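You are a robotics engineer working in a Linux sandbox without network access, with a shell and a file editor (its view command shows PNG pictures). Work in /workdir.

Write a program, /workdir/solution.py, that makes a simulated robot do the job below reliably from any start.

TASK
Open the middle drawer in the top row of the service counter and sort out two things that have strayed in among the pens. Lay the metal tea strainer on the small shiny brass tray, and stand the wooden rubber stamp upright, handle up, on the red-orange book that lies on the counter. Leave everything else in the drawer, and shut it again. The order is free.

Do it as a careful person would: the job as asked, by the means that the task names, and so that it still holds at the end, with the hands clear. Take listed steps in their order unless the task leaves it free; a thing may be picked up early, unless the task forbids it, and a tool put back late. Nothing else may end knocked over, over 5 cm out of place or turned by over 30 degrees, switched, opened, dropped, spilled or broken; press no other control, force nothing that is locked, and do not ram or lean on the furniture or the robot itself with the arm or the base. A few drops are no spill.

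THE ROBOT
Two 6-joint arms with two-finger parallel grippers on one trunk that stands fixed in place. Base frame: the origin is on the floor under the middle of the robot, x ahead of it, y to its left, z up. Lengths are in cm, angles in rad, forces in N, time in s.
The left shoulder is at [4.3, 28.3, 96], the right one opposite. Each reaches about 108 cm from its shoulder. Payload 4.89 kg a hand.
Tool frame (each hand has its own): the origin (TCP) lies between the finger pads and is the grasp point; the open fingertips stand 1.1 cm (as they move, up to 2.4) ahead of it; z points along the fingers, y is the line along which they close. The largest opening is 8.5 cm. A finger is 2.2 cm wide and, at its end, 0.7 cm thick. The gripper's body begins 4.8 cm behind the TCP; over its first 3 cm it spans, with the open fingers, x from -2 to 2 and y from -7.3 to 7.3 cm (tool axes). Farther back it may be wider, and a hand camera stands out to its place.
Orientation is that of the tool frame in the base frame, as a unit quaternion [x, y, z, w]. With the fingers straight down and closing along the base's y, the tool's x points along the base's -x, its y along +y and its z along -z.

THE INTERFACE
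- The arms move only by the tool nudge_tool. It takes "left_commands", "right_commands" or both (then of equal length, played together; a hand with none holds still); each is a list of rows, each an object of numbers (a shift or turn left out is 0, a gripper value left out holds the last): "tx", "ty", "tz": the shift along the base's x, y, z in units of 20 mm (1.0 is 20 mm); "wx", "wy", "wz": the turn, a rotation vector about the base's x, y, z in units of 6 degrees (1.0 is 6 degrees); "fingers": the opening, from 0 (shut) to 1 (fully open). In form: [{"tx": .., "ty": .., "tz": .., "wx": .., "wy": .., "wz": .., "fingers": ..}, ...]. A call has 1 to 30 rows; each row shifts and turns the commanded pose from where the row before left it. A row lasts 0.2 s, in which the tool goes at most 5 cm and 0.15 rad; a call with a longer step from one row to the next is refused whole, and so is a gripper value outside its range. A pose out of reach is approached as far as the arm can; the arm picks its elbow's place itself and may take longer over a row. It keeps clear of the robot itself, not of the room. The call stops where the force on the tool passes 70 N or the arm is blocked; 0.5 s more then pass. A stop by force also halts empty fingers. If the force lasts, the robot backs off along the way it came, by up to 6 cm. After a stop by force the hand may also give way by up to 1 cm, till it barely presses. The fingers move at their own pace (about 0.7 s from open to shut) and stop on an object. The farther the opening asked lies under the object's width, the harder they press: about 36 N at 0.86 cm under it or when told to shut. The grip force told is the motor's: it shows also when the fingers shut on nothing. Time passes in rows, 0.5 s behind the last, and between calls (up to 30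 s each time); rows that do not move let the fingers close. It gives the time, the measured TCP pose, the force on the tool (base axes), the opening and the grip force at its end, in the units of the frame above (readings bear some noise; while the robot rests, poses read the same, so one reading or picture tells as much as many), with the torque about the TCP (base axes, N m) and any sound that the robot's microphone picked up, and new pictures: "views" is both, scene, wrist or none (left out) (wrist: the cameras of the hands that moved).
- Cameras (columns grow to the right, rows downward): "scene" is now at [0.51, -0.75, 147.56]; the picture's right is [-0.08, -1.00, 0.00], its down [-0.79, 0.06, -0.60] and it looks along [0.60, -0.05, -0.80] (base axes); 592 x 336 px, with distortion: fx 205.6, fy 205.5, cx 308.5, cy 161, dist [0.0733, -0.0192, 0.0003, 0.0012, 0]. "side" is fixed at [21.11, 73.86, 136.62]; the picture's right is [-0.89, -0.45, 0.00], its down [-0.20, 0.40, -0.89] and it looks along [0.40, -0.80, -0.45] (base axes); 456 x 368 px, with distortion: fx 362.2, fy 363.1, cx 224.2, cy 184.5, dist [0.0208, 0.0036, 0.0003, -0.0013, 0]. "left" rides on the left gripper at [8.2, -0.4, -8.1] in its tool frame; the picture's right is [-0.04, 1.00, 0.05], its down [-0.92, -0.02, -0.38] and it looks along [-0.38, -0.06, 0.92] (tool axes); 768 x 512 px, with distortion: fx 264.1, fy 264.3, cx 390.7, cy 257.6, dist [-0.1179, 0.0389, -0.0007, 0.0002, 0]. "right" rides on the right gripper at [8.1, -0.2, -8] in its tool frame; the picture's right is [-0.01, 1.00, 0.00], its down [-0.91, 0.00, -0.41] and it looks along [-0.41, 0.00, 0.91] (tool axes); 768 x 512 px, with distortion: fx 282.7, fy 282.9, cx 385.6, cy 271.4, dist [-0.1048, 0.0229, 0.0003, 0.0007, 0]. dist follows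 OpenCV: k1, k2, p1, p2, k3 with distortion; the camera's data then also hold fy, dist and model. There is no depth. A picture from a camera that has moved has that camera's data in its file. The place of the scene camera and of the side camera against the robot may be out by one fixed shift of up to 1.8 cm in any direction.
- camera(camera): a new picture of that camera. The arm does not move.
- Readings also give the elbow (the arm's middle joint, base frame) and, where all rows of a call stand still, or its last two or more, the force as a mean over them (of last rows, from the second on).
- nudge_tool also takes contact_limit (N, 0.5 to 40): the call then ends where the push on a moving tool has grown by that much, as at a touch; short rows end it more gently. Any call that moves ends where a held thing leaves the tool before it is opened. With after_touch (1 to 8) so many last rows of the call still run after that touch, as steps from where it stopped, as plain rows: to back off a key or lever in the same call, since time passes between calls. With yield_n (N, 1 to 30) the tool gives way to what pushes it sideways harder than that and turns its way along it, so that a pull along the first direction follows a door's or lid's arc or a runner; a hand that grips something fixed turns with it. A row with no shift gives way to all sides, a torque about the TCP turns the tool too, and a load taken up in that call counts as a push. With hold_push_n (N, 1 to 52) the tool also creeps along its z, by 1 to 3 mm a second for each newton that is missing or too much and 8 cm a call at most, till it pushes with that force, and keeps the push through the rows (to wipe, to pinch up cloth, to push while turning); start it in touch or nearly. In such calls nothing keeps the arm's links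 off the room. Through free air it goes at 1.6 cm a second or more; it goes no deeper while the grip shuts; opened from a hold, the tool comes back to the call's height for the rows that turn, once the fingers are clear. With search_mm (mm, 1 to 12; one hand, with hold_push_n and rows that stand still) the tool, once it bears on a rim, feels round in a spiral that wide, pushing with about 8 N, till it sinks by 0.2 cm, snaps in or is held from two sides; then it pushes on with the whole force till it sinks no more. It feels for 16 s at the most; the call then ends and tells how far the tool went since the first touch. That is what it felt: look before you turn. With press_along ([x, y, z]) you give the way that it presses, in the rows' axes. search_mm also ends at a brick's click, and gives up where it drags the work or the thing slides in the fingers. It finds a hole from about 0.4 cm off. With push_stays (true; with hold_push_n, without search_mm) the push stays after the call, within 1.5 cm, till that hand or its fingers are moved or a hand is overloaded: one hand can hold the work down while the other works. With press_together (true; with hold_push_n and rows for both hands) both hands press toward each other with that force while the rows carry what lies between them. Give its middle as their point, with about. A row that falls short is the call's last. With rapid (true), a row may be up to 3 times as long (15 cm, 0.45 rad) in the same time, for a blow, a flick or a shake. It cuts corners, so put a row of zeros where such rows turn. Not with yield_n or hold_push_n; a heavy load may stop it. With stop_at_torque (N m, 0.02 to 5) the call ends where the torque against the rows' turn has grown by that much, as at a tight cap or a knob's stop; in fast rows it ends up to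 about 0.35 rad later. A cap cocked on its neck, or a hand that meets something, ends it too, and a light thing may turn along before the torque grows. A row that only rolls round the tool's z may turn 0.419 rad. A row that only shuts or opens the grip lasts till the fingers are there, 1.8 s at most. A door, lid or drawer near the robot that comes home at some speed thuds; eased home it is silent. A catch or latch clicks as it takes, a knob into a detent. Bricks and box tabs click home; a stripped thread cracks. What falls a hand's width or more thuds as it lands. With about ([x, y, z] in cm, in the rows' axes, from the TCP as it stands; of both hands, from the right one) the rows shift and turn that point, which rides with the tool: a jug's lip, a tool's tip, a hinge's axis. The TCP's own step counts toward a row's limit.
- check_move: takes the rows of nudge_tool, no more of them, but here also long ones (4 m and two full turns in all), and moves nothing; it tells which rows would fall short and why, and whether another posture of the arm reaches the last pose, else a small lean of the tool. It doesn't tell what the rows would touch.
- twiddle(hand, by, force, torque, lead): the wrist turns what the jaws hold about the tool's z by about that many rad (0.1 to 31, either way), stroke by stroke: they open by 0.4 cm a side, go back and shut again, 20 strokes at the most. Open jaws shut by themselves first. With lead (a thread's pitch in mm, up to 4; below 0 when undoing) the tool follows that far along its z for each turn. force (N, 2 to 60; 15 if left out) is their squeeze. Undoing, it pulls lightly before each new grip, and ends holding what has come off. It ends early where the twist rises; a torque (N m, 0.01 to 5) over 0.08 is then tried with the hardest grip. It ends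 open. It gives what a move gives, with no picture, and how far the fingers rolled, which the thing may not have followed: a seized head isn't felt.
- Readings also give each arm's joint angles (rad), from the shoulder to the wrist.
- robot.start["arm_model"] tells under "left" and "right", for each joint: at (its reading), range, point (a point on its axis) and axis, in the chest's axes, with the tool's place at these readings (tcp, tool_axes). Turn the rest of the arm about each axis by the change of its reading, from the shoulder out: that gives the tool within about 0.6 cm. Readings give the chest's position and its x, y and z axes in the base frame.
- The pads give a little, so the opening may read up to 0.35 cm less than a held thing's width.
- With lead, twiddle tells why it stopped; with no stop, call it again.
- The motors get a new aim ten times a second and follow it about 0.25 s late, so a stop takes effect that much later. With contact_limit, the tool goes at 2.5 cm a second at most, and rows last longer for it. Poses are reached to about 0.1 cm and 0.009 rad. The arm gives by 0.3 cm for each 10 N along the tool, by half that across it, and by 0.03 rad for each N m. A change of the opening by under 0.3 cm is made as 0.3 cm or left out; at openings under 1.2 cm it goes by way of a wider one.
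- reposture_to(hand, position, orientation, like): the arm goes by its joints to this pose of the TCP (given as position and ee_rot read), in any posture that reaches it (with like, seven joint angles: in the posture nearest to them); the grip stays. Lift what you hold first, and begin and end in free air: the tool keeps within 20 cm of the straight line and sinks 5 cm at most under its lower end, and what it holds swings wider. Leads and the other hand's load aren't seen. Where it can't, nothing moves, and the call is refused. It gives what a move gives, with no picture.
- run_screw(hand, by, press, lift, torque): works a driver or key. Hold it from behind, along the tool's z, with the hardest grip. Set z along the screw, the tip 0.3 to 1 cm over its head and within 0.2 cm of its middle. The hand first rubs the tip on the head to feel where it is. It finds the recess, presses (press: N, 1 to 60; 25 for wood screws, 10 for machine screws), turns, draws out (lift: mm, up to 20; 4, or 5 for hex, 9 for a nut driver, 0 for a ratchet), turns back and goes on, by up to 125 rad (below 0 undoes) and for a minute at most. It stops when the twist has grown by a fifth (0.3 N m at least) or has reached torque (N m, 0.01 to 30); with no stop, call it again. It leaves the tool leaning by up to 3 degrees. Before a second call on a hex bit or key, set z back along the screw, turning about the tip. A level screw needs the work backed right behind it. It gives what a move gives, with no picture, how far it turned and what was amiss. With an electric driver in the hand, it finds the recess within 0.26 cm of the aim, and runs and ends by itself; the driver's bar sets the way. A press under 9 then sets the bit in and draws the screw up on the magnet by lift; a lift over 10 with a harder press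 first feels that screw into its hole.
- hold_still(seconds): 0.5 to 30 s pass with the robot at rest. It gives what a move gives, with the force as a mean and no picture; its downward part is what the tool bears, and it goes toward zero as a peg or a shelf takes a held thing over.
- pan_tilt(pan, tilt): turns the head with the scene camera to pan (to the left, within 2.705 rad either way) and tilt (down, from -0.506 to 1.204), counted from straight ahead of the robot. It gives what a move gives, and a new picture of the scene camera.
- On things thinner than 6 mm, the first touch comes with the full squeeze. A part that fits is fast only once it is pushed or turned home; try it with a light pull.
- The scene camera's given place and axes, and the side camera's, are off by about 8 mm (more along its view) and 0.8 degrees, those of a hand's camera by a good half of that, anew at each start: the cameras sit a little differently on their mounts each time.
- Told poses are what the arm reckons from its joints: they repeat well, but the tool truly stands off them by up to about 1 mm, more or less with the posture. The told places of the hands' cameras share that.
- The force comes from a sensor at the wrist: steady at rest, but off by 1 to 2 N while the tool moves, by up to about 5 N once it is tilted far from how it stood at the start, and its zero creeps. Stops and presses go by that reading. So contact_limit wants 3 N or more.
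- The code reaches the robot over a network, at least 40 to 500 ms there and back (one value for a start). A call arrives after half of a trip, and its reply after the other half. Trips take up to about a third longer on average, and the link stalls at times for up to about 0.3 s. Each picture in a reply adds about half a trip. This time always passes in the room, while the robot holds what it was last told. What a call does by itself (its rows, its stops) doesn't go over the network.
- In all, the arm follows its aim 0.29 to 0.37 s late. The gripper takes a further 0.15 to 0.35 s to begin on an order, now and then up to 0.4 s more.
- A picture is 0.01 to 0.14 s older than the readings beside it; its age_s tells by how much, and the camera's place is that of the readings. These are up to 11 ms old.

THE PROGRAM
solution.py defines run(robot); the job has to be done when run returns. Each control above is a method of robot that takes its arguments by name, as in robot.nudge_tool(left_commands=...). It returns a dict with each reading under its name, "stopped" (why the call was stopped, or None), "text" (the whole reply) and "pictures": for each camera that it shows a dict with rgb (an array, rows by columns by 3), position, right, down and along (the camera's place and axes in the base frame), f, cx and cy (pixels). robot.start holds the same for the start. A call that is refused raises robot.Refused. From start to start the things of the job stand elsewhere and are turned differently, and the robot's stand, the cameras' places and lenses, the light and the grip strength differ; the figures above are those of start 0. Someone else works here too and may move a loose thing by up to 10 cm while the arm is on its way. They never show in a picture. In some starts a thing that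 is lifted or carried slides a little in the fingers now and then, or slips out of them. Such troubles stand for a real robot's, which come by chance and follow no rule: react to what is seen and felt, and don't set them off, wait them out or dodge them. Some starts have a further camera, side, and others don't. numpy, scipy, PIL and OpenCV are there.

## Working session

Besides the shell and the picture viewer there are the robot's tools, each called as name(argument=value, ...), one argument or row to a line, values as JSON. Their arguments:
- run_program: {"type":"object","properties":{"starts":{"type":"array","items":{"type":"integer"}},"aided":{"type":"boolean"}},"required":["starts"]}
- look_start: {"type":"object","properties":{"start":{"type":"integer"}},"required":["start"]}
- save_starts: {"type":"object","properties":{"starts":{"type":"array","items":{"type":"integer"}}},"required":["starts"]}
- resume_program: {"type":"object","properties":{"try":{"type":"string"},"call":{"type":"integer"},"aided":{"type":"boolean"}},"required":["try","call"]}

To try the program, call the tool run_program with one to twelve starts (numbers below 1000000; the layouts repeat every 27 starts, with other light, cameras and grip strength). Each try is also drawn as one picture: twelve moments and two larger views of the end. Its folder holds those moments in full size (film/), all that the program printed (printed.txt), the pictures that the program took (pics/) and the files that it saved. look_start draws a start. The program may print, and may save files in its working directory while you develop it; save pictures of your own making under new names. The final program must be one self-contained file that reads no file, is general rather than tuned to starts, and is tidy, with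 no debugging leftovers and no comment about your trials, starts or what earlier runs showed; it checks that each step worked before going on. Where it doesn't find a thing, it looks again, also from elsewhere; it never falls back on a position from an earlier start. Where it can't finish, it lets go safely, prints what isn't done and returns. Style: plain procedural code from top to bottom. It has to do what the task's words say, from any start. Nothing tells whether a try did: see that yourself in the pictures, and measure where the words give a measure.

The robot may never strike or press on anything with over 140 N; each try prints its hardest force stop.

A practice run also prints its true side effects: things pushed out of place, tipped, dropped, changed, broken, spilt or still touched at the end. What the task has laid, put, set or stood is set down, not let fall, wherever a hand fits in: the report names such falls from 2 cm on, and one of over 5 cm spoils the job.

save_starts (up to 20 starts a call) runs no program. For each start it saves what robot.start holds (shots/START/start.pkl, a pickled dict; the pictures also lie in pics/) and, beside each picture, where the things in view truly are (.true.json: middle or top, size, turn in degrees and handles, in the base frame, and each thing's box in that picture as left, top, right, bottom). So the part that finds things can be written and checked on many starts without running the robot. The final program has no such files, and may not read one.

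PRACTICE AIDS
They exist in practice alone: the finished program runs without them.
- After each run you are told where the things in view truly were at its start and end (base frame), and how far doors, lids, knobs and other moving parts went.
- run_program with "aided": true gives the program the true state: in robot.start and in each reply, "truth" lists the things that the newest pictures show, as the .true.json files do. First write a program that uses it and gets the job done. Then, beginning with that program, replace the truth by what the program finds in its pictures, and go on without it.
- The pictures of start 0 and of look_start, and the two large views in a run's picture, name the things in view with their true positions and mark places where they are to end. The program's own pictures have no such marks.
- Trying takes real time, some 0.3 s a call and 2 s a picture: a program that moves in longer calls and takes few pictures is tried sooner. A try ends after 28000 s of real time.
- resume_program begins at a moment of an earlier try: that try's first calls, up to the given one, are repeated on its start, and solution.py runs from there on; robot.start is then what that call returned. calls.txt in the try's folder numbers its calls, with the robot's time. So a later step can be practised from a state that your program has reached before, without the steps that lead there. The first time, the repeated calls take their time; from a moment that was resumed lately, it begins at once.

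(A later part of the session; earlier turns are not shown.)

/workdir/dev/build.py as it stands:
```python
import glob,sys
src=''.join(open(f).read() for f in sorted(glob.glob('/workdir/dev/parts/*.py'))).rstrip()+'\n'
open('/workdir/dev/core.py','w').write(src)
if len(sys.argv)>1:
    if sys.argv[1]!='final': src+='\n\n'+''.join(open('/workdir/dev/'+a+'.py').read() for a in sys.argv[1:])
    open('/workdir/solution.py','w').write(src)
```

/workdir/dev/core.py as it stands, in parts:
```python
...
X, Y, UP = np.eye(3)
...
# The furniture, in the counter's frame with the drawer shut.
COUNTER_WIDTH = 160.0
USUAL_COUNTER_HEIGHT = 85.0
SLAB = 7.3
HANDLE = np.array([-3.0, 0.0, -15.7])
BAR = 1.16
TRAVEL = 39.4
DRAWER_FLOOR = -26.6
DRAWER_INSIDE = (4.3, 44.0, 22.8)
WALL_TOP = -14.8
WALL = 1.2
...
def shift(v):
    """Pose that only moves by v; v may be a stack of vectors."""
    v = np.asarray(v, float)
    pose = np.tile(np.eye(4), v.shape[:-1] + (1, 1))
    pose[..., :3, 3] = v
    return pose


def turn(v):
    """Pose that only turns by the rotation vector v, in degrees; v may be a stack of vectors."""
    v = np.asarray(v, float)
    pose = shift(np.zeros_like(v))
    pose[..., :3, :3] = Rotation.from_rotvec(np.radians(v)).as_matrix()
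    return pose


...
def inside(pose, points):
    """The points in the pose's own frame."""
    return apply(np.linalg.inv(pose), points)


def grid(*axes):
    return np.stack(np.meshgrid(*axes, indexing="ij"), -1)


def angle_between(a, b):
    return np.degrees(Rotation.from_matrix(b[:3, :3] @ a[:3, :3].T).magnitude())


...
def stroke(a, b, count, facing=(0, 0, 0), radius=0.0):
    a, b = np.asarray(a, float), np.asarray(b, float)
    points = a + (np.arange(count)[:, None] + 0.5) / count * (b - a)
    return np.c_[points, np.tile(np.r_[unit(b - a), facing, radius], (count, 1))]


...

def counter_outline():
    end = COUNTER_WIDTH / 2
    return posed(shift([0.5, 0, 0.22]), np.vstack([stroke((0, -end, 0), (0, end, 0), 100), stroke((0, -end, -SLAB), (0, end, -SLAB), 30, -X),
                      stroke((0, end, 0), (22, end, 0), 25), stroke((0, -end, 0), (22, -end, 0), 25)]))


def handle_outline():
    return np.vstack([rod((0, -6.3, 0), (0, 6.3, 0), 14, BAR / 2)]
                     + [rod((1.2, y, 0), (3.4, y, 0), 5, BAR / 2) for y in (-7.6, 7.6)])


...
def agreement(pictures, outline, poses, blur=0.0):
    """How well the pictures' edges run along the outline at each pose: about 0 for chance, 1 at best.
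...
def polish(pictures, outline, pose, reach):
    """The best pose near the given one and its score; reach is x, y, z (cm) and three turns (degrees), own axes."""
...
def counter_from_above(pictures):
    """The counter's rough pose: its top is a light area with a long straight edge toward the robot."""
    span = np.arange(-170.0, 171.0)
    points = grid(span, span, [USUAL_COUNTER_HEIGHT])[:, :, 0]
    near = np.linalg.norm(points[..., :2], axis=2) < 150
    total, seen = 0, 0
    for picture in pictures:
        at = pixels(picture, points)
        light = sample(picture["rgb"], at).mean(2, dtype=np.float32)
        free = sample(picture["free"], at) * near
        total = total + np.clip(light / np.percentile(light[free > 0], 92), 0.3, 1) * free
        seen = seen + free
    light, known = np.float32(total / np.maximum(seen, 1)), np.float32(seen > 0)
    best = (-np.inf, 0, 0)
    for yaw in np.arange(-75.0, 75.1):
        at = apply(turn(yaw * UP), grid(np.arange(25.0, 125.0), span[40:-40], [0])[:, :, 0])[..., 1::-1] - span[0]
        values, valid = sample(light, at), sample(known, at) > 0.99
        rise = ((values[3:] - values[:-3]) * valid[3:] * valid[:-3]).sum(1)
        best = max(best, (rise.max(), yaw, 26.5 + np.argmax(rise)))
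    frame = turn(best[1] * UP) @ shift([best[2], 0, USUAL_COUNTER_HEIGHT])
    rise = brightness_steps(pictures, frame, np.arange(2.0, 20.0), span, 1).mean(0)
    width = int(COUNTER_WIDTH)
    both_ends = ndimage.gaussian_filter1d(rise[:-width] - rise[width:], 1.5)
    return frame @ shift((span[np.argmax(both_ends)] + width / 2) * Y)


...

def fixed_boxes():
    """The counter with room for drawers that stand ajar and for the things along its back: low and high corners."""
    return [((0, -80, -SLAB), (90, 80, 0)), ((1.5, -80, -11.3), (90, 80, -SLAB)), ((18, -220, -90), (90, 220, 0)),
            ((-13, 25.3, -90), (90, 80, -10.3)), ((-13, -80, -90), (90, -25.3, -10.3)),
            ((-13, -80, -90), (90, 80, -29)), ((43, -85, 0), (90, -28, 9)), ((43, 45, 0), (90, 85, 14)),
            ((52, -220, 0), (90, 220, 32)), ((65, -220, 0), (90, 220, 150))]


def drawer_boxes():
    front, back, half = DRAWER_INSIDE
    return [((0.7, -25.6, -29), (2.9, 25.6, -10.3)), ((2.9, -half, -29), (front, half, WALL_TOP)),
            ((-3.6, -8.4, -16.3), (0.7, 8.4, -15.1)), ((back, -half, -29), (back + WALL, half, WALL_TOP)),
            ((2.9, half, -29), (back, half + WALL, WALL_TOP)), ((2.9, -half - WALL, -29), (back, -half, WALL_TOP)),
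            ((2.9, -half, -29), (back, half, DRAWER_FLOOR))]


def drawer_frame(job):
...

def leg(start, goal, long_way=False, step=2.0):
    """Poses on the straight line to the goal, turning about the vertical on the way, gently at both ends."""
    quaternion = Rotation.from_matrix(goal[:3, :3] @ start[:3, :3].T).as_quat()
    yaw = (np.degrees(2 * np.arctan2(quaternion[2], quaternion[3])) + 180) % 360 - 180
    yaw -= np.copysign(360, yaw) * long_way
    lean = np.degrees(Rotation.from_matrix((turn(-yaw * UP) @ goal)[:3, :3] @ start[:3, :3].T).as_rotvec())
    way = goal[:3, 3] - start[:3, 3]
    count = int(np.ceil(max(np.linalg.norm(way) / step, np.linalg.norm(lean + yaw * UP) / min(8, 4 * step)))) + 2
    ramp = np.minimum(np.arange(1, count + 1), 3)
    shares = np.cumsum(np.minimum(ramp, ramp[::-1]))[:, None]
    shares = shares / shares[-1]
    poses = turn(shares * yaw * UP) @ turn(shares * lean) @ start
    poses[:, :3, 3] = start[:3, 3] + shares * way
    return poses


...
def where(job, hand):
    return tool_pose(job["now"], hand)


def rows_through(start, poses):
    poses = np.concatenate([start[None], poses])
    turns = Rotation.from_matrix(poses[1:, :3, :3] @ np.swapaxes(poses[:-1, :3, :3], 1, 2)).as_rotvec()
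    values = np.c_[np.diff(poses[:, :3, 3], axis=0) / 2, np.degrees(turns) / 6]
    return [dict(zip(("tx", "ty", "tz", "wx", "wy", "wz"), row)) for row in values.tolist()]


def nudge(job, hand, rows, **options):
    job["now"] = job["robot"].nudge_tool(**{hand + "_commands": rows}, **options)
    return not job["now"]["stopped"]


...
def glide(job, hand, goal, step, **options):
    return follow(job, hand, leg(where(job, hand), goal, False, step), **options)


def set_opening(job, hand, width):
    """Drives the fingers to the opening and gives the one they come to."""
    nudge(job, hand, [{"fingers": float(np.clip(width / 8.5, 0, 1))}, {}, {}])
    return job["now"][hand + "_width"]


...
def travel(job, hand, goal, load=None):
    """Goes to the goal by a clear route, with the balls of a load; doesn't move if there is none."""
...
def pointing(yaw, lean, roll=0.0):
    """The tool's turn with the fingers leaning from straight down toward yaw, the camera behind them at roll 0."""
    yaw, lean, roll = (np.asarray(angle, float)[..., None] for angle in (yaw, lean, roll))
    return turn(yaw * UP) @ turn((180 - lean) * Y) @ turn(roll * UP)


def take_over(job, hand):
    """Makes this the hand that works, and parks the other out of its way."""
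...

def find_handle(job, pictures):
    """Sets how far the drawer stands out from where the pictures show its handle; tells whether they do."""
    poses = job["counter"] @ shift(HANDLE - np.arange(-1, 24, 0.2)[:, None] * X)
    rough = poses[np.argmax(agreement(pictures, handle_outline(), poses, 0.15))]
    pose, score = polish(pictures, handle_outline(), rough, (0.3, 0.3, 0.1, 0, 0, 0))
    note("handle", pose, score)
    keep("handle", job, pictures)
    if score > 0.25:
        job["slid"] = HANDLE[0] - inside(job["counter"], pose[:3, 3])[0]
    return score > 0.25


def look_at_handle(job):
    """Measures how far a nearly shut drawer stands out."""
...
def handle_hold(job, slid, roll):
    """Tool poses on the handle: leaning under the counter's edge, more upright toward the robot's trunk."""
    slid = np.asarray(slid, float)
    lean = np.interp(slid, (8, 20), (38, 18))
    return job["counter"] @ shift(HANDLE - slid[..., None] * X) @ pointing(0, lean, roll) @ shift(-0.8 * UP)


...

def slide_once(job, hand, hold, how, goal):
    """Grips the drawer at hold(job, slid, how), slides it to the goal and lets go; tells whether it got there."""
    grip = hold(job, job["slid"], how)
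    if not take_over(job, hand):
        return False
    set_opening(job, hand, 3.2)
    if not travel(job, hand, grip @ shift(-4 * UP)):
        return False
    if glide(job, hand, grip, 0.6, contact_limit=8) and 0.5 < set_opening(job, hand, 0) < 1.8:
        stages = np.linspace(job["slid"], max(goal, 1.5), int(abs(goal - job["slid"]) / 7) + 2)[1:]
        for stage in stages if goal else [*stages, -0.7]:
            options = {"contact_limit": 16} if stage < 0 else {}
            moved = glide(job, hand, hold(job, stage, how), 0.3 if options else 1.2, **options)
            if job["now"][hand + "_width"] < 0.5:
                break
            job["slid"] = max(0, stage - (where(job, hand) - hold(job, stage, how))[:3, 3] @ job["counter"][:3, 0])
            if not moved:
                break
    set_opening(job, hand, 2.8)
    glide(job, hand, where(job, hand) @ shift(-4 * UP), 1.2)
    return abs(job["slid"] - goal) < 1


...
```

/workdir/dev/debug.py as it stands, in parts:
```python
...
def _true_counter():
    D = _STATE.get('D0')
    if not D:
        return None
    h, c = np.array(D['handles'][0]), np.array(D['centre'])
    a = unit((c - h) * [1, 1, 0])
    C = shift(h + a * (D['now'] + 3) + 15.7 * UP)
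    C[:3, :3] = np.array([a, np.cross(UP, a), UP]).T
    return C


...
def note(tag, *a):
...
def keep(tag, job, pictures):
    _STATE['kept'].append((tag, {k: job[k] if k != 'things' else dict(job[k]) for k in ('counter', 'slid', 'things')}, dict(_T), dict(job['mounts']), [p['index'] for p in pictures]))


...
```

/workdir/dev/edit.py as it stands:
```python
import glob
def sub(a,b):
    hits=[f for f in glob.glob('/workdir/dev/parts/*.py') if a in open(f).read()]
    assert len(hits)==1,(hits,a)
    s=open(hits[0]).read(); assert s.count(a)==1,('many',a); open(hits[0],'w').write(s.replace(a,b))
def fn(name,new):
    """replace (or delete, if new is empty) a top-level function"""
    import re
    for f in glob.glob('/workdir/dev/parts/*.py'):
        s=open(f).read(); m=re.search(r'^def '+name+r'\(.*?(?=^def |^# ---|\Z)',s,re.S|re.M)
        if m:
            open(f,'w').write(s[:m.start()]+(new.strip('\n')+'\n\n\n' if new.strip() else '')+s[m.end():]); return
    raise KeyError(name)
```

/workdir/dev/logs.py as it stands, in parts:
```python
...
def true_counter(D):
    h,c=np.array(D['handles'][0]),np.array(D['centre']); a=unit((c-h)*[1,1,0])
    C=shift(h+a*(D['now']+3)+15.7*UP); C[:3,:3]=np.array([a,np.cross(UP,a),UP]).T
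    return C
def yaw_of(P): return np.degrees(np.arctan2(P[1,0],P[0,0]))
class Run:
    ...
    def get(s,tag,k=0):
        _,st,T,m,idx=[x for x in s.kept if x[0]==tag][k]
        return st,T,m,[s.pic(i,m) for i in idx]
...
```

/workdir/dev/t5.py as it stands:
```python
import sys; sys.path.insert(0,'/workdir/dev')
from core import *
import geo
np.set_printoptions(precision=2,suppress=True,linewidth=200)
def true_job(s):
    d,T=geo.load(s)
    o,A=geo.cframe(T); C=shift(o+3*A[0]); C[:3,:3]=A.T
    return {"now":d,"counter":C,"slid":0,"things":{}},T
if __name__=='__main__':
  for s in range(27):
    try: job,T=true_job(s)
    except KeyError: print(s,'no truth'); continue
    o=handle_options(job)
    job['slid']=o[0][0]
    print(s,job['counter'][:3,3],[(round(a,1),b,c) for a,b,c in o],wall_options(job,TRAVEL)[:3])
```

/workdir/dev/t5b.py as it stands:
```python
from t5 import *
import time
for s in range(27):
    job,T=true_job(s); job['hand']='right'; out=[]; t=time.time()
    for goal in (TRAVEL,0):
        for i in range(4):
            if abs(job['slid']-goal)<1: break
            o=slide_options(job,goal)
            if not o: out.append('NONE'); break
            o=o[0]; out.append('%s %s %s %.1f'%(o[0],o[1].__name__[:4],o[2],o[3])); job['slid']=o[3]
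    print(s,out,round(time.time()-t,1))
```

View /workdir/dev/m0.png

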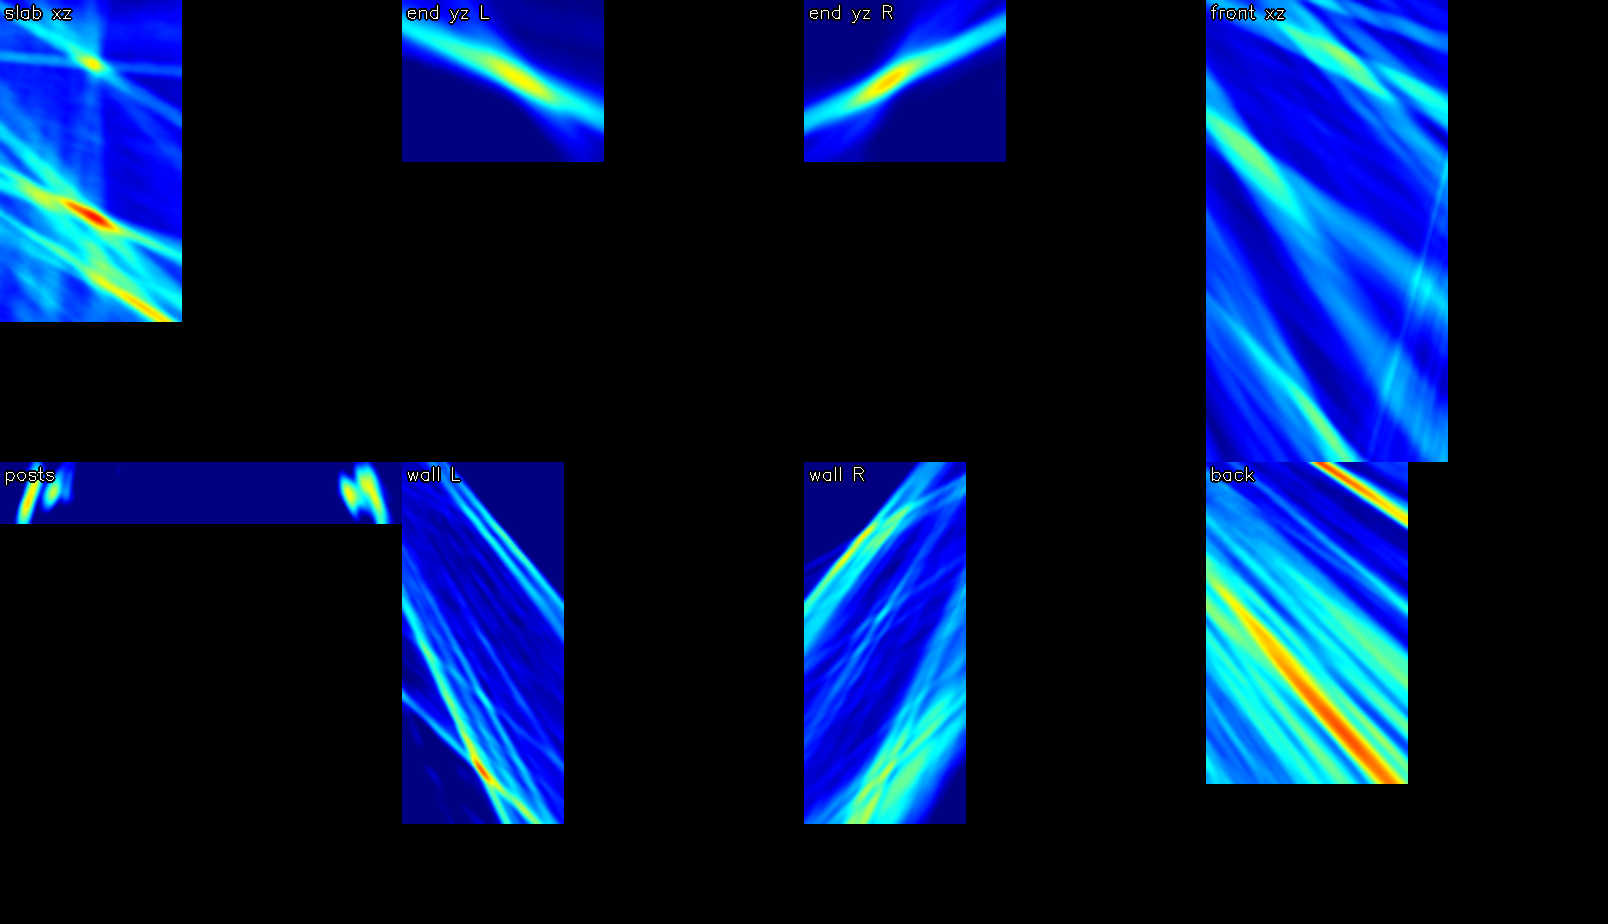

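```bash
cd /workdir/dev && python3 - <<'E'
from edit import *
sub("COUNTER_WIDTH = 160.0","COUNTER_WIDTH = 161.6")
sub("SLAB = 7.3","SLAB = 7.8")
sub("HANDLE = np.array([-3.0,","HANDLE = np.array([-3.6,")
sub("DRAWER_INSIDE = (4.3, 44.0, 22.8)","DRAWER_INSIDE = (3.7, 44.3, 22.9)")
sub("WALL_TOP = -14.8","WALL_TOP = -14.7")
fn('counter_outline','''
def counter_outline():
    end = COUNTER_WIDTH / 2
    return np.vstack([stroke((0, -end, -0.1), (0, end, -0.1), 100), stroke((0, -end, -SLAB), (0, end, -SLAB), 30, -X),
                      stroke((0, end, 0), (22, end, 0), 25), stroke((0, -end, 0), (22, -end, 0), 25)])
''')
sub("for y in (-7.6, 7.6)","for y in (-8, 8)")
sub("width = int(COUNTER_WIDTH)","width = round(COUNTER_WIDTH)")
fn('fixed_boxes','''
def fixed_boxes():
    """The counter with room for drawers that stand ajar and for the things along its back: low and high corners."""
    return [((0, -81, -SLAB), (90, 81, 0)), ((2, -81, -12.4), (90, 81, -SLAB)), ((18, -220, -90), (90, 220, 0)),
            ((-13, 25.8, -90), (90, 81, -10.3)), ((-13, -81, -90), (90, -25.8, -10.3)),
            ((-13, -81, -90), (90, 81, -29)), ((43, -85, 0), (90, -28, 9)), ((43, 45, 0), (90, 85, 14)),
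            ((52, -220, 0), (90, 220, 32)), ((65, -220, 0), (90, 220, 150))]
''')
fn('drawer_boxes','''
def drawer_boxes():
    front, back, half = DRAWER_INSIDE
    return [((0.1, -26, -30), (2.3, 26, -10.3)), ((2.3, -half, -29), (front, half, WALL_TOP)),
            ((-4.2, -8.6, -16.3), (0.1, 8.6, -15.1)), ((back, -half, -29), (back + WALL, half, WALL_TOP)),
            ((2.3, half, -29), (back, half + WALL, WALL_TOP)), ((2.3, -half - WALL, -29), (back, -half, WALL_TOP)),
            ((2.3, -half, -29), (back, half, DRAWER_FLOOR))]
''')
sub('''    ramp = np.minimum(np.arange(1, count + 1), 3)
    shares = np.cumsum(np.minimum(ramp, ramp[::-1]))[:, None]
    shares = shares / shares[-1]
''','''    shares = ramp(count)[:, None]
''')
sub("    count = int(np.ceil(max(np.linalg.norm(way) / step, np.linalg.norm(lean + yaw * UP) / min(8, 4 * step)))) + 2\n    shares = ramp(count)[:, None]\n",
"    shares = ramp(max(np.linalg.norm(way) / step, np.linalg.norm(lean + yaw * UP) / min(8, 4 * step)))[:, None]\n")
sub("def leg(start,",'''def ramp(steps):
    """Shares of a way that is so many steps long, with shorter steps at both ends."""
    rising = np.minimum(np.arange(1, np.ceil(steps) + 3), 3)
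    sums = np.cumsum(np.minimum(rising, rising[::-1]))
    return sums / sums[-1]


def leg(start,''')
sub("turning about the vertical on the way, gently at both ends.","turning about the vertical on the way.")
fn('follow','''
def follow(job, hand, poses, aim=None, **options):
    """Moves through the poses, one to a row; tells whether the tool got to the last.

    Rows count from the commanded pose. Where a contact holds the tool off that pose, it is given as aim.
    """
    rows = rows_through(where(job, hand) if aim is None else aim, poses)
    for first in range(0, len(rows), 30):
        if not nudge(job, hand, rows[first:first + 30], **options):
            return False
    end = where(job, hand)
    return np.linalg.norm(end[:3, 3] - poses[-1][:3, 3]) < 0.7 and angle_between(end, poses[-1]) < 4
''')
sub("(8, 20), (38, 18))","(8, 20), (38, 24))")
sub("pointing(0, lean, roll) @ shift(-0.8 * UP)","pointing(0, lean, roll) @ shift(-UP)")
fn('slide_once','''
def slide_once(job, hand, hold, how, goal):
    """Grips the drawer at hold(job, slid, how), slides it to the goal and lets go; tells whether it got there."""
    grip = hold(job, job["slid"], how)
    if not take_over(job, hand):
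        return False
    set_opening(job, hand, 3.2)
    if not travel(job, hand, grip @ shift(-4 * UP)):
        return False
    if glide(job, hand, grip, 0.6, contact_limit=8) and 0.5 < set_opening(job, hand, 0) < 1.8:
        give = shift((where(job, hand) - grip)[:3, 3])
        way = max(goal, 1.5) - job["slid"]
        poses = give @ hold(job, job["slid"] + way * ramp(abs(way) / 1.2), how)
        if follow(job, hand, poses, grip) and goal == 0:
            follow(job, hand, give @ hold(job, np.arange(1.3, -0.8, -0.2), how), poses[-1], contact_limit=16)
        slids = np.arange(0, TRAVEL + 1, 0.1)
        misses = (give @ hold(job, slids, how) - where(job, hand))[:, :3, 3]
        job["slid"] = slids[np.argmin(np.linalg.norm(misses, axis=1))]
    set_opening(job, hand, 2.8)
    glide(job, hand, where(job, hand) @ shift(-4 * UP), 1.2)
    return abs(job["slid"] - goal) < 1
''')
fn('find_handle','''
def find_handle(job, pictures):
    """Takes how far the drawer stands out, and the counter's middle, from the handle; tells whether it shows."""
    poses = job["counter"] @ shift(HANDLE + grid(np.arange(-24, 1, 0.2), np.arange(-2, 2.1, 0.4), [0]).reshape(-1, 3))
    rough = poses[np.argmax(agreement(pictures, handle_outline(), poses, 0.15))]
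    pose, score = polish(pictures, handle_outline(), rough, (0.3, 0.3, 0.1, 0, 0, 0))
    note("handle", pose, score)
    keep("handle", job, pictures)
    if score > 0.3:
        x, y, _ = inside(job["counter"], pose[:3, 3])
        job["slid"], job["counter"] = HANDLE[0] - x, job["counter"] @ shift(y * Y)
    return score > 0.3
''')
E
sed -i "s/D\['now'\] + 3)/D['now'] + 3.6)/" debug.py; sed -i "s/D\['now'\]+3)/D['now']+3.6)/" logs.py; sed -i 's/o+3\*A/o+3.6*A/' t5.py
python3 build.py debug; python3 t5b.py | cut -c1-150 | egrep "^(1|2|3|16|19|8|6|25) "; cat > t9.py <<'E'
from logs import *
import glob
for d in sorted(glob.glob('/workdir/runs/%s_*'%sys.argv[1])):
    r=Run(d); st,T,m,P=r.get('counter'); C=r.C@shift([.8,1,.8])@turn([0,0,.5])
    for reach in ((2, 3, 3, 0, 0, 1.5), (0.5, 0.7, 0.7, 0, 0, 0.4)): C,s=polish(P,counter_outline(),C,reach)
    E=np.linalg.inv(r.C)@C; job={'counter':C}; st,T,m,P=r.get('handle'); find_handle(job,P)
    print(d[-8:],E[:3,3],round(yaw_of(E),2),round(s,2),(np.linalg.inv(r.C)@job['counter'])[:3,3],round(job['slid']-T['middle top drawer']['now'],2))
E
python3 t9.py 009; python3 mock.py ../runs/009_start19 | grep -v "  call" | cut -c1-200 | tail -4
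```

```text
1 ['right hand 90 28.4', 'left wall (8, 1, 0) 39.4', 'left wall (8, 1, 15) 23.9', 'right hand 90 0.0'] 0.8
2 ['left hand 90 25.9', 'right wall (8, -1, 0) 39.4', 'right wall (8, -1, 0) 24.4', 'right hand 90 0.0'] 0.8
3 ['left hand 90 24.9', 'right wall (8, -1, 0) 39.4', 'right wall (8, -1, 0) 24.4', 'left hand 90 0.0'] 0.9
6 ['left hand 90 31.9', 'right wall (8, -1, 0) 39.4', 'right wall (8, -1, 15) 23.9', 'left hand 90 0.0'] 0.7
8 ['right hand 90 28.4', 'right wall (8, 1, 0) 39.4', 'right wall (8, 1, 15) 23.9', 'right hand 90 0.0'] 0.6
16 ['right hand 90 25.9', 'right wall (8, -1, 0) 39.4', 'right wall (8, -1, 0) 24.4', 'right hand 90 0.0'] 0.8
19 ['right hand 90 24.9', 'left wall (8, 1, 0) 39.4', 'left wall (8, 1, 0) 24.4', 'right hand 90 0.0'] 0.8
25 ['right hand 90 30.4', 'left wall (8, 1, 0) 39.4', 'left wall (8, 1, 15) 23.9', 'right hand 90 0.0'] 0.7
9_start1 [0.   0.28 0.02] -0.07 0.78 [0.   0.09 0.02] 0.1
_start10 [-0.02  0.06 -0.04] 0.12 0.82 [-0.02  0.09 -0.04] 0.21
_start19 [0.02 0.18 0.03] -0.07 0.84 [0.02 0.04 0.03] 0.21
9_start2 [-0.    0.15  0.05] -0.01 0.83 [-0.    0.02  0.05] 0.19
9_start3 [ 0.06 -0.08 -0.06] -0.06 0.82 [ 0.06 -0.08 -0.06] 0.22
9_start6 [ 0.03 -0.08 -0.05] -0.04 0.83 [ 0.03  0.06 -0.05] -0.04
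NOTE 84 options ((right handle_hold 90 0.00) (right handle_hold -90 0.00) (left wall_hold (8 1 15) 23.90)) 
NOTE 102 handle <[55.67 -8.06 69.51] yaw -6.7 tilt 0.0> 0.58  ERR [-0.13  0.14  0.21]
NOTE 102 shut True 
cpu 7.1
```

```bash
cd /workdir/dev && python3 - <<'E'
from edit import *
sub("""((-13, 25.8, -90), (90, 81, -10.3)), ((-13, -81, -90), (90, -25.8, -10.3)),
""","""((-10, 25.8, -90), (90, 81, -10.3)), ((-10, -81, -90), (90, -25.8, -10.3)),
            ((-14, 42, -90), (90, 62, -15)), ((-14, -62, -90), (90, -42, -15)),
""")
E
python3 build.py debug; rm -rf ../runs/008_* ../runs/007_*
```

```text
(no output)
```

run_program(
  starts=[0,4,5,33,7,8,9,37,11,12,13,14],
  aided=true,
)

```text
start 0: the program ran to its end; ended at 161 s after 99 calls; force stops 0; side effects: none; picture: runs/010_start0/film.png
truly, at the start (base frame, cm): middle top drawer middle [90.3, 0.8, 61.7], slid to 0.0 (shut 0.0, open 40.0); book middle [97.3, 17.7, 85.8], turned -81.0 degrees; brass tray top [97.1, -18.6, 85.0], turned -47.0 degrees
truly, at the end (base frame, cm): middle top drawer middle [90.3, 0.8, 61.7], slid to 0.0 (shut 0.0, open 40.0); book middle [97.3, 17.7, 85.8], turned -81.0 degrees; tea strainer middle [89.0, -7.2, 60.4], turned 174.0 degrees; brass tray top [97.1, -18.6, 85.0], turned -47.0 degrees; paper slip middle [81.6, 14.9, 58.0], its own corners [[77.8, 21.2, 58.0], [77.7, 8.5, 58.0], [85.3, 8.5, 58.0], [85.4, 21.2, 58.0]], 100% lying open
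truly, parts that move: middle top drawer slides from 0 (shut) to 400 (open) mm: 0 at the start, 0 to 391.8 on the way, 0 at the end; cover of slow sundays turns from 0 (shut) to 178 (open) degrees: -0 at the start, -0 to -0 on the way, -0 at the end; middle second drawer slides from 0 (shut) to 400 (open) mm: 0 at the start, 0 to 0 on the way, 0 at the end; left top drawer slides from 0 (shut) to 400 (open) mm: 43.6 at the start, 43.6 to 43.6 on the way, 43.6 at the end

start 4: the program ran to its end; ended at 176 s after 97 calls; force stops 0; side effects: none; picture: runs/010_start4/film.png
truly, at the start (base frame, cm): middle top drawer middle [85.4, 2.3, 63.1], slid to 3.41 (shut 0.0, open 40.0); book middle [95.3, 19.4, 87.1], turned -72.0 degrees; tea strainer middle [79.5, -11.3, 61.8], turned -4.0 degrees; brass tray top [80.5, -5.1, 86.4], turned -51.0 degrees; cover of slow sundays middle [95.4, 19.2, 88.4], turned to -0.0 degrees (shut 0.0, open 178.0); brass tray middle [80.5, -5.1, 86.7], turned -51.0 degrees
truly, at the end (base frame, cm): middle top drawer middle [88.8, 2.4, 63.1], slid to 0.0 (shut 0.0, open 40.0); book middle [95.3, 19.4, 87.1], turned -72.0 degrees; tea strainer middle [82.9, -11.2, 61.8], turned -4.0 degrees; brass tray top [80.5, -5.1, 86.4], turned -51.0 degrees; brass tray middle [80.5, -5.1, 86.7], turned -51.0 degrees; paper slip middle [79.3, 16.0, 59.4], its own corners [[75.2, 22.2, 59.4], [75.8, 9.5, 59.4], [83.4, 9.8, 59.4], [82.8, 22.5, 59.4]], 100% lying open
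truly, parts that move: middle top drawer slides from 0 (shut) to 400 (open) mm: 34.1 at the start, -0 to 393.7 on the way, 0 at the end; cover of slow sundays turns from 0 (shut) to 178 (open) degrees: -0 at the start, -0 to -0 on the way, -0 at the end; lamp button slides from 0 (shut) to 2 (open) mm: -0 at the start, -0 to -0 on the way, -0 at the end; middle second drawer slides from 0 (shut) to 400 (open) mm: 0 at the start, 0 to 0 on the way, 0 at the end; right top drawer slides from 0 (shut) to 400 (open) mm: 0 at the start, 0 to 0 on the way, 0 at the end

start 5: the program ran to its end; ended at 151 s after 100 calls; force stops 0; side effects: none; picture: runs/010_start5/film.png
truly, at the start (base frame, cm): middle top drawer middle [77.4, -4.9, 61.8], slid to 7.16 (shut 0.0, open 40.0); rubber stamp middle [66.8, -0.5, 62.0], turned 23.0 degrees; book middle [91.2, 13.7, 85.8], turned -103.0 degrees; brass tray top [81.3, -11.4, 85.1], turned 156.0 degrees; cover of slow sundays middle [91.2, 13.6, 87.1], turned to -0.0 degrees (shut 0.0, open 178.0); brass tray middle [81.3, -11.4, 85.4], turned 156.0 degrees
truly, at the end (base frame, cm): middle top drawer middle [84.5, -4.9, 61.8], slid to 0.0 (shut 0.0, open 40.0); rubber stamp middle [74.0, -0.6, 62.0], turned 23.0 degrees; book middle [91.2, 13.7, 85.8], turned -103.0 degrees; tea strainer middle [91.6, -16.5, 60.4], turned 8.0 degrees; brass tray top [81.3, -11.4, 85.1], turned 156.0 degrees; brass tray middle [81.3, -11.4, 85.4], turned 156.0 degrees; paper slip middle [75.7, 9.1, 58.1], its own corners [[72.0, 15.5, 58.1], [71.9, 2.8, 58.1], [79.5, 2.7, 58.1], [79.6, 15.4, 58.1]], 100% lying open
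truly, parts that move: middle top drawer slides from 0 (shut) to 400 (open) mm: 71.6 at the start, -0 to 395.8 on the way, 0 at the end; cover of slow sundays turns from 0 (shut) to 178 (open) degrees: -0 at the start, -0 to -0 on the way, -0 at the end; middle second drawer slides from 0 (shut) to 400 (open) mm: 59.5 at the start, 59.5 to 59.5 on the way, 59.5 at the end; right top drawer slides from 0 (shut) to 400 (open) mm: 0 at the start, 0 to 0 on the way, 0 at the end

start 33: the program ran to its end; ended at 158 s after 96 calls; force stops 0; side effects: none; picture: runs/010_start33/film.png
truly, at the start (base frame, cm): middle top drawer middle [95.6, 22.7, 62.8], slid to 0.0 (shut 0.0, open 40.0); book middle [105.7, 39.4, 86.8], turned -91.0 degrees; brass tray top [95.5, -15.2, 86.1], turned -76.0 degrees
truly, at the end (base frame, cm): middle top drawer middle [95.6, 22.7, 62.8], slid to 0.0 (shut 0.0, open 40.0); rubber stamp middle [94.8, 37.1, 63.0], turned -161.0 degrees; book middle [105.7, 39.4, 86.8], turned -91.0 degrees; tea strainer middle [117.8, 12.2, 61.4], turned 112.0 degrees; brass tray top [95.5, -15.2, 86.1], turned -76.0 degrees; paper slip middle [86.9, 36.8, 59.1], its own corners [[83.2, 43.2, 59.1], [83.0, 30.5, 59.1], [90.6, 30.4, 59.1], [90.8, 43.1, 59.1]], 100% lying open
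truly, parts that move: middle top drawer slides from 0 (shut) to 400 (open) mm: 0 at the start, 0 to 317.4 on the way, 0 at the end; cover of slow sundays turns from 0 (shut) to 178 (open) degrees: -0 at the start, -0 to -0 on the way, -0 at the end; middle second drawer slides from 0 (shut) to 400 (open) mm: 0 at the start, 0 to 0 on the way, 0 at the end; left top drawer slides from 0 (shut) to 400 (open) mm: 36.3 at the start, 36.3 to 36.3 on the way, 36.3 at the end

start 7: the program ran to its end; ended at 177 s after 97 calls; force stops 0; side effects: none; picture: runs/010_start7/film.png
truly, at the start (base frame, cm): middle top drawer middle [83.7, 1.5, 62.8], slid to 5.42 (shut 0.0, open 40.0); rubber stamp middle [81.8, -4.3, 62.9], turned 1.0 degrees; book middle [96.7, 19.1, 86.8], turned -88.0 degrees; brass tray top [97.8, -1.1, 86.0], turned 162.0 degrees
truly, at the end (base frame, cm): middle top drawer middle [89.1, 1.8, 62.8], slid to 0.0 (shut 0.0, open 40.0); rubber stamp middle [87.3, -4.0, 62.9], turned 1.0 degrees; book middle [96.7, 19.1, 86.8], turned -88.0 degrees; brass tray top [97.8, -1.1, 86.0], turned 162.0 degrees; paper slip middle [79.5, 15.3, 59.1], its own corners [[75.4, 21.5, 59.1], [76.0, 8.8, 59.0], [83.6, 9.2, 59.1], [83.0, 21.9, 59.0]], 100% lying open; brass tray middle [97.8, -1.1, 86.3], turned 162.0 degrees
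truly, parts that move: middle top drawer slides from 0 (shut) to 400 (open) mm: 54.2 at the start, -0 to 396.2 on the way, 0 at the end; cover of slow sundays turns from 0 (shut) to 178 (open) degrees: -0 at the start, -0 to -0 on the way, -0 at the end; middle second drawer slides from 0 (shut) to 400 (open) mm: 0 at the start, 0 to 0 on the way, 0 at the end; right top drawer slides from 0 (shut) to 400 (open) mm: 0 at the start, 0 to 0 on the way, 0 at the end

start 8: the program ran to its end; ended at 157 s after 96 calls; force stops 0; side effects: none; picture: runs/010_start8/film.png
truly, at the start (base frame, cm): middle top drawer middle [93.0, -42.1, 61.3], slid to 5.95 (shut 0.0, open 40.0); book middle [108.2, -22.3, 85.3], turned -96.0 degrees; brass tray top [96.2, -79.8, 84.6], turned 152.0 degrees
truly, at the end (base frame, cm): middle top drawer middle [98.9, -42.1, 61.3], slid to 0.0 (shut 0.0, open 40.0); book middle [108.2, -22.3, 85.3], turned -96.0 degrees; brass tray top [96.2, -79.8, 84.6], turned 152.0 degrees; paper slip middle [90.2, -28.0, 57.6], its own corners [[86.4, -21.7, 57.6], [86.3, -34.4, 57.6], [93.9, -34.4, 57.6], [94.0, -21.7, 57.6]], 100% lying open
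truly, parts that move: middle top drawer slides from 0 (shut) to 400 (open) mm: 59.5 at the start, -0 to 394.5 on the way, 0 at the end; middle second drawer slides from 0 (shut) to 400 (open) mm: 0 at the start, 0 to 0 on the way, 0 at the end; cover of slow sundays turns from 0 (shut) to 178 (open) degrees: -0 at the start, -0 to -0 on the way, -0 at the end; left top drawer slides from 0 (shut) to 400 (open) mm: 0 at the start, 0 to 0 on the way, 0 at the end

start 9: the program ran to its end; ended at 153 s after 98 calls; force stops 0; side effects: none; picture: runs/010_start9/film.png
truly, at the start (base frame, cm): middle top drawer middle [88.5, 2.0, 62.2], slid to 0.0 (shut 0.0, open 40.0); book middle [95.4, 20.9, 86.2], turned -88.0 degrees; brass tray top [84.1, -4.8, 85.5], turned 140.0 degrees
truly, at the end (base frame, cm): middle top drawer middle [88.5, 2.0, 62.2], slid to 0.0 (shut 0.0, open 40.0); book middle [95.4, 20.9, 86.2], turned -88.0 degrees; brass tray top [84.1, -4.8, 85.5], turned 140.0 degrees; brass tray middle [84.1, -4.8, 85.8], turned 140.0 degrees; paper slip middle [78.6, 15.3, 58.5], its own corners [[74.3, 21.3, 58.5], [75.3, 8.7, 58.5], [82.9, 9.3, 58.5], [81.9, 21.9, 58.5]], 100% lying open
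truly, parts that move: middle top drawer slides from 0 (shut) to 400 (open) mm: 0 at the start, 0 to 390.9 on the way, 0 at the end; cover of slow sundays turns from 0 (shut) to 178 (open) degrees: -0 at the start, -0 to -0 on the way, -0 at the end; middle second drawer slides from 0 (shut) to 400 (open) mm: 73.3 at the start, 73.3 to 73.3 on the way, 73.3 at the end; right top drawer slides from 0 (shut) to 400 (open) mm: 0 at the start, 0 to 0 on the way, 0 at the end

start 37: the program ran to its end; ended at 154 s after 95 calls; force stops 0; side effects: none; picture: runs/010_start37/film.png
truly, at the start (base frame, cm): middle top drawer middle [84.7, -10.5, 62.5], slid to 3.33 (shut 0.0, open 40.0); rubber stamp middle [78.9, -13.3, 62.7], turned -56.0 degrees; book middle [104.0, -3.5, 86.5], turned -117.0 degrees; brass tray top [65.9, -38.7, 85.8], turned -106.0 degrees; brass tray middle [65.9, -38.7, 86.1], turned -106.0 degrees; teacup middle [81.7, -58.7, 89.1], turned -160.0 degrees; loan card middle [90.3, -45.3, 85.4], turned -139.0 degrees
truly, at the end (base frame, cm): middle top drawer middle [87.3, -12.7, 62.5], slid to 0.0 (shut 0.0, open 40.0); book middle [104.0, -3.5, 86.5], turned -117.0 degrees; brass tray top [65.9, -38.7, 85.8], turned -106.0 degrees
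truly, parts that move: middle top drawer slides from 0 (shut) to 400 (open) mm: 33.3 at the start, -0 to 392.8 on the way, 0 at the end; middle second drawer slides from 0 (shut) to 400 (open) mm: 59 at the start, 59 to 59 on the way, 59 at the end; cover of slow sundays turns from 0 (shut) to 178 (open) degrees: -0 at the start, -0 to -0 on the way, -0 at the end; left top drawer slides from 0 (shut) to 400 (open) mm: 79.1 at the start, 79.1 to 79.1 on the way, 79.1 at the end

start 11: the program ran to its end; ended at 161 s after 100 calls; force stops 0; side effects: none; picture: runs/010_start11/film.png
truly, at the start (base frame, cm): middle top drawer middle [81.7, -13.9, 62.2], slid to 5.7 (shut 0.0, open 40.0); book middle [98.5, 0.4, 86.2], turned -86.0 degrees; tea strainer middle [78.5, -33.2, 60.9], turned 163.0 degrees; brass tray top [80.3, -45.4, 85.5], turned 170.0 degrees; brass tray middle [80.3, -45.4, 85.8], turned 170.0 degrees
truly, at the end (base frame, cm): middle top drawer middle [87.3, -14.6, 62.2], slid to 0.0 (shut 0.0, open 40.0); book middle [98.5, 0.4, 86.2], turned -86.0 degrees; tea strainer middle [84.2, -33.8, 60.9], turned 163.0 degrees; brass tray top [80.3, -45.4, 85.5], turned 170.0 degrees; paper slip middle [80.2, 0.3, 58.5], its own corners [[77.2, 7.1, 58.5], [75.7, -5.5, 58.5], [83.2, -6.4, 58.5], [84.8, 6.2, 58.5]], 100% lying open
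truly, parts that move: middle top drawer slides from 0 (shut) to 400 (open) mm: 57 at the start, -0 to 394.5 on the way, 0 at the end; cover of slow sundays turns from 0 (shut) to 178 (open) degrees: -0 at the start, -0 to -0 on the way, -0 at the end; middle second drawer slides from 0 (shut) to 400 (open) mm: 0 at the start, 0 to 0 on the way, 0 at the end; left top drawer slides from 0 (shut) to 400 (open) mm: 0 at the start, 0 to 0 on the way, 0 at the end

start 12: the program ran to its end; ended at 151 s after 99 calls; force stops 0; side effects: none; picture: runs/010_start12/film.png
truly, at the start (base frame, cm): middle top drawer middle [85.3, 4.1, 61.3], slid to 0.0 (shut 0.0, open 40.0); book middle [90.0, 23.8, 85.3], turned -70.0 degrees; brass tray top [80.3, -16.2, 84.6], turned -172.0 degrees; cover of slow sundays middle [90.0, 23.6, 86.6], turned to -0.0 degrees (shut 0.0, open 178.0); brass tray middle [80.3, -16.2, 84.9], turned -172.0 degrees
truly, at the end (base frame, cm): middle top drawer middle [85.2, 4.1, 61.3], slid to 0.02 (shut 0.0, open 40.0); book middle [90.0, 23.8, 85.3], turned -70.0 degrees; brass tray top [80.3, -16.2, 84.6], turned -172.0 degrees; brass tray middle [80.3, -16.2, 84.9], turned -172.0 degrees; paper slip middle [75.2, 17.3, 57.6], its own corners [[70.9, 23.3, 57.6], [72.0, 10.6, 57.6], [79.5, 11.3, 57.6], [78.5, 23.9, 57.6]], 100% lying open
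truly, parts that move: middle top drawer slides from 0 (shut) to 400 (open) mm: 0 at the start, 0 to 389.7 on the way, 0.2 at the end; cover of slow sundays turns from 0 (shut) to 178 (open) degrees: -0 at the start, -0 to -0 on the way, -0 at the end; middle second drawer slides from 0 (shut) to 400 (open) mm: 0 at the start, 0 to 0 on the way, 0 at the end; right top drawer slides from 0 (shut) to 400 (open) mm: 0 at the start, 0 to 0 on the way, 0 at the end

start 13: the program ran to its end; ended at 183 s after 100 calls; force stops 0; side effects: none; picture: runs/010_start13/film.png
truly, at the start (base frame, cm): middle top drawer middle [83.8, 2.2, 62.6], slid to 0.0 (shut 0.0, open 40.0); book middle [87.9, 23.1, 86.6], turned -88.0 degrees; brass tray top [76.9, -22.7, 85.8], turned -25.0 degrees; brass tray middle [76.9, -22.7, 86.1], turned -25.0 degrees
truly, at the end (base frame, cm): middle top drawer middle [83.8, 2.2, 62.6], slid to 0.0 (shut 0.0, open 40.0); book middle [87.9, 23.1, 86.6], turned -88.0 degrees; brass tray top [76.9, -22.7, 85.8], turned -25.0 degrees; brass tray middle [76.9, -22.7, 86.1], turned -25.0 degrees; paper slip middle [73.3, 15.0, 58.9], its own corners [[68.7, 20.9, 58.9], [70.3, 8.3, 58.9], [77.8, 9.2, 58.9], [76.3, 21.8, 58.9]], 100% lying open
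truly, parts that move: middle top drawer slides from 0 (shut) to 400 (open) mm: 0 at the start, 0 to 393 on the way, 0 at the end; cover of slow sundays turns from 0 (shut) to 178 (open) degrees: -0 at the start, -0 to -0 on the way, -0 at the end; towel warmer door turns from 0 (shut) to 110 (open) degrees: 0 at the start, 0 to 0 on the way, 0 at the end; middle second drawer slides from 0 (shut) to 400 (open) mm: 0 at the start, 0 to 0 on the way, 0 at the end; right top drawer slides from 0 (shut) to 400 (open) mm: 0 at the start, 0 to 0 on the way, 0 at the end

start 14: the program ran to its end; ended at 174 s after 101 calls; force stops 0; side effects: none; picture: runs/010_start14/film.png
truly, at the start (base frame, cm): middle top drawer middle [78.7, 9.0, 61.3], slid to 7.73 (shut 0.0, open 40.0); rubber stamp middle [83.4, 16.7, 61.5], turned -140.0 degrees; book middle [93.4, 27.7, 85.4], turned -78.0 degrees; tea strainer middle [85.2, -1.2, 60.0], turned -177.0 degrees; brass tray top [80.3, -8.6, 84.6], turned 6.0 degrees; brass tray middle [80.3, -8.6, 84.9], turned 6.0 degrees; cover of slow sundays middle [93.5, 27.5, 86.7], turned to -0.0 degrees (shut 0.0, open 178.0)
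truly, at the end (base frame, cm): middle top drawer middle [86.4, 9.7, 61.3], slid to 0.0 (shut 0.0, open 40.0); rubber stamp middle [91.1, 17.4, 61.5], turned -140.0 degrees; book middle [93.4, 27.7, 85.4], turned -78.0 degrees; tea strainer middle [92.9, -0.5, 60.0], turned -177.0 degrees; brass tray top [80.3, -8.6, 84.6], turned 6.0 degrees; brass tray middle [80.3, -8.6, 84.9], turned 6.0 degrees; paper slip middle [76.2, 22.8, 57.6], its own corners [[71.7, 28.7, 57.6], [73.0, 16.1, 57.6], [80.6, 16.8, 57.6], [79.3, 29.5, 57.6]], 100% lying open; pen middle [83.7, 8.0, 58.1], turned 6.0 degrees; pen middle [83.3, 11.4, 58.1], turned 6.0 degrees
truly, parts that move: middle top drawer slides from 0 (shut) to 400 (open) mm: 77.3 at the start, -0 to 393.1 on the way, 0 at the end; cover of slow sundays turns from 0 (shut) to 178 (open) degrees: -0 at the start, -0 to -0 on the way, -0 at the end; middle second drawer slides from 0 (shut) to 400 (open) mm: 0 at the start, 0 to 0 on the way, 0 at the end; left top drawer slides from 0 (shut) to 400 (open) mm: 0 at the start, 0 to 0 on the way, 0 at the end
```

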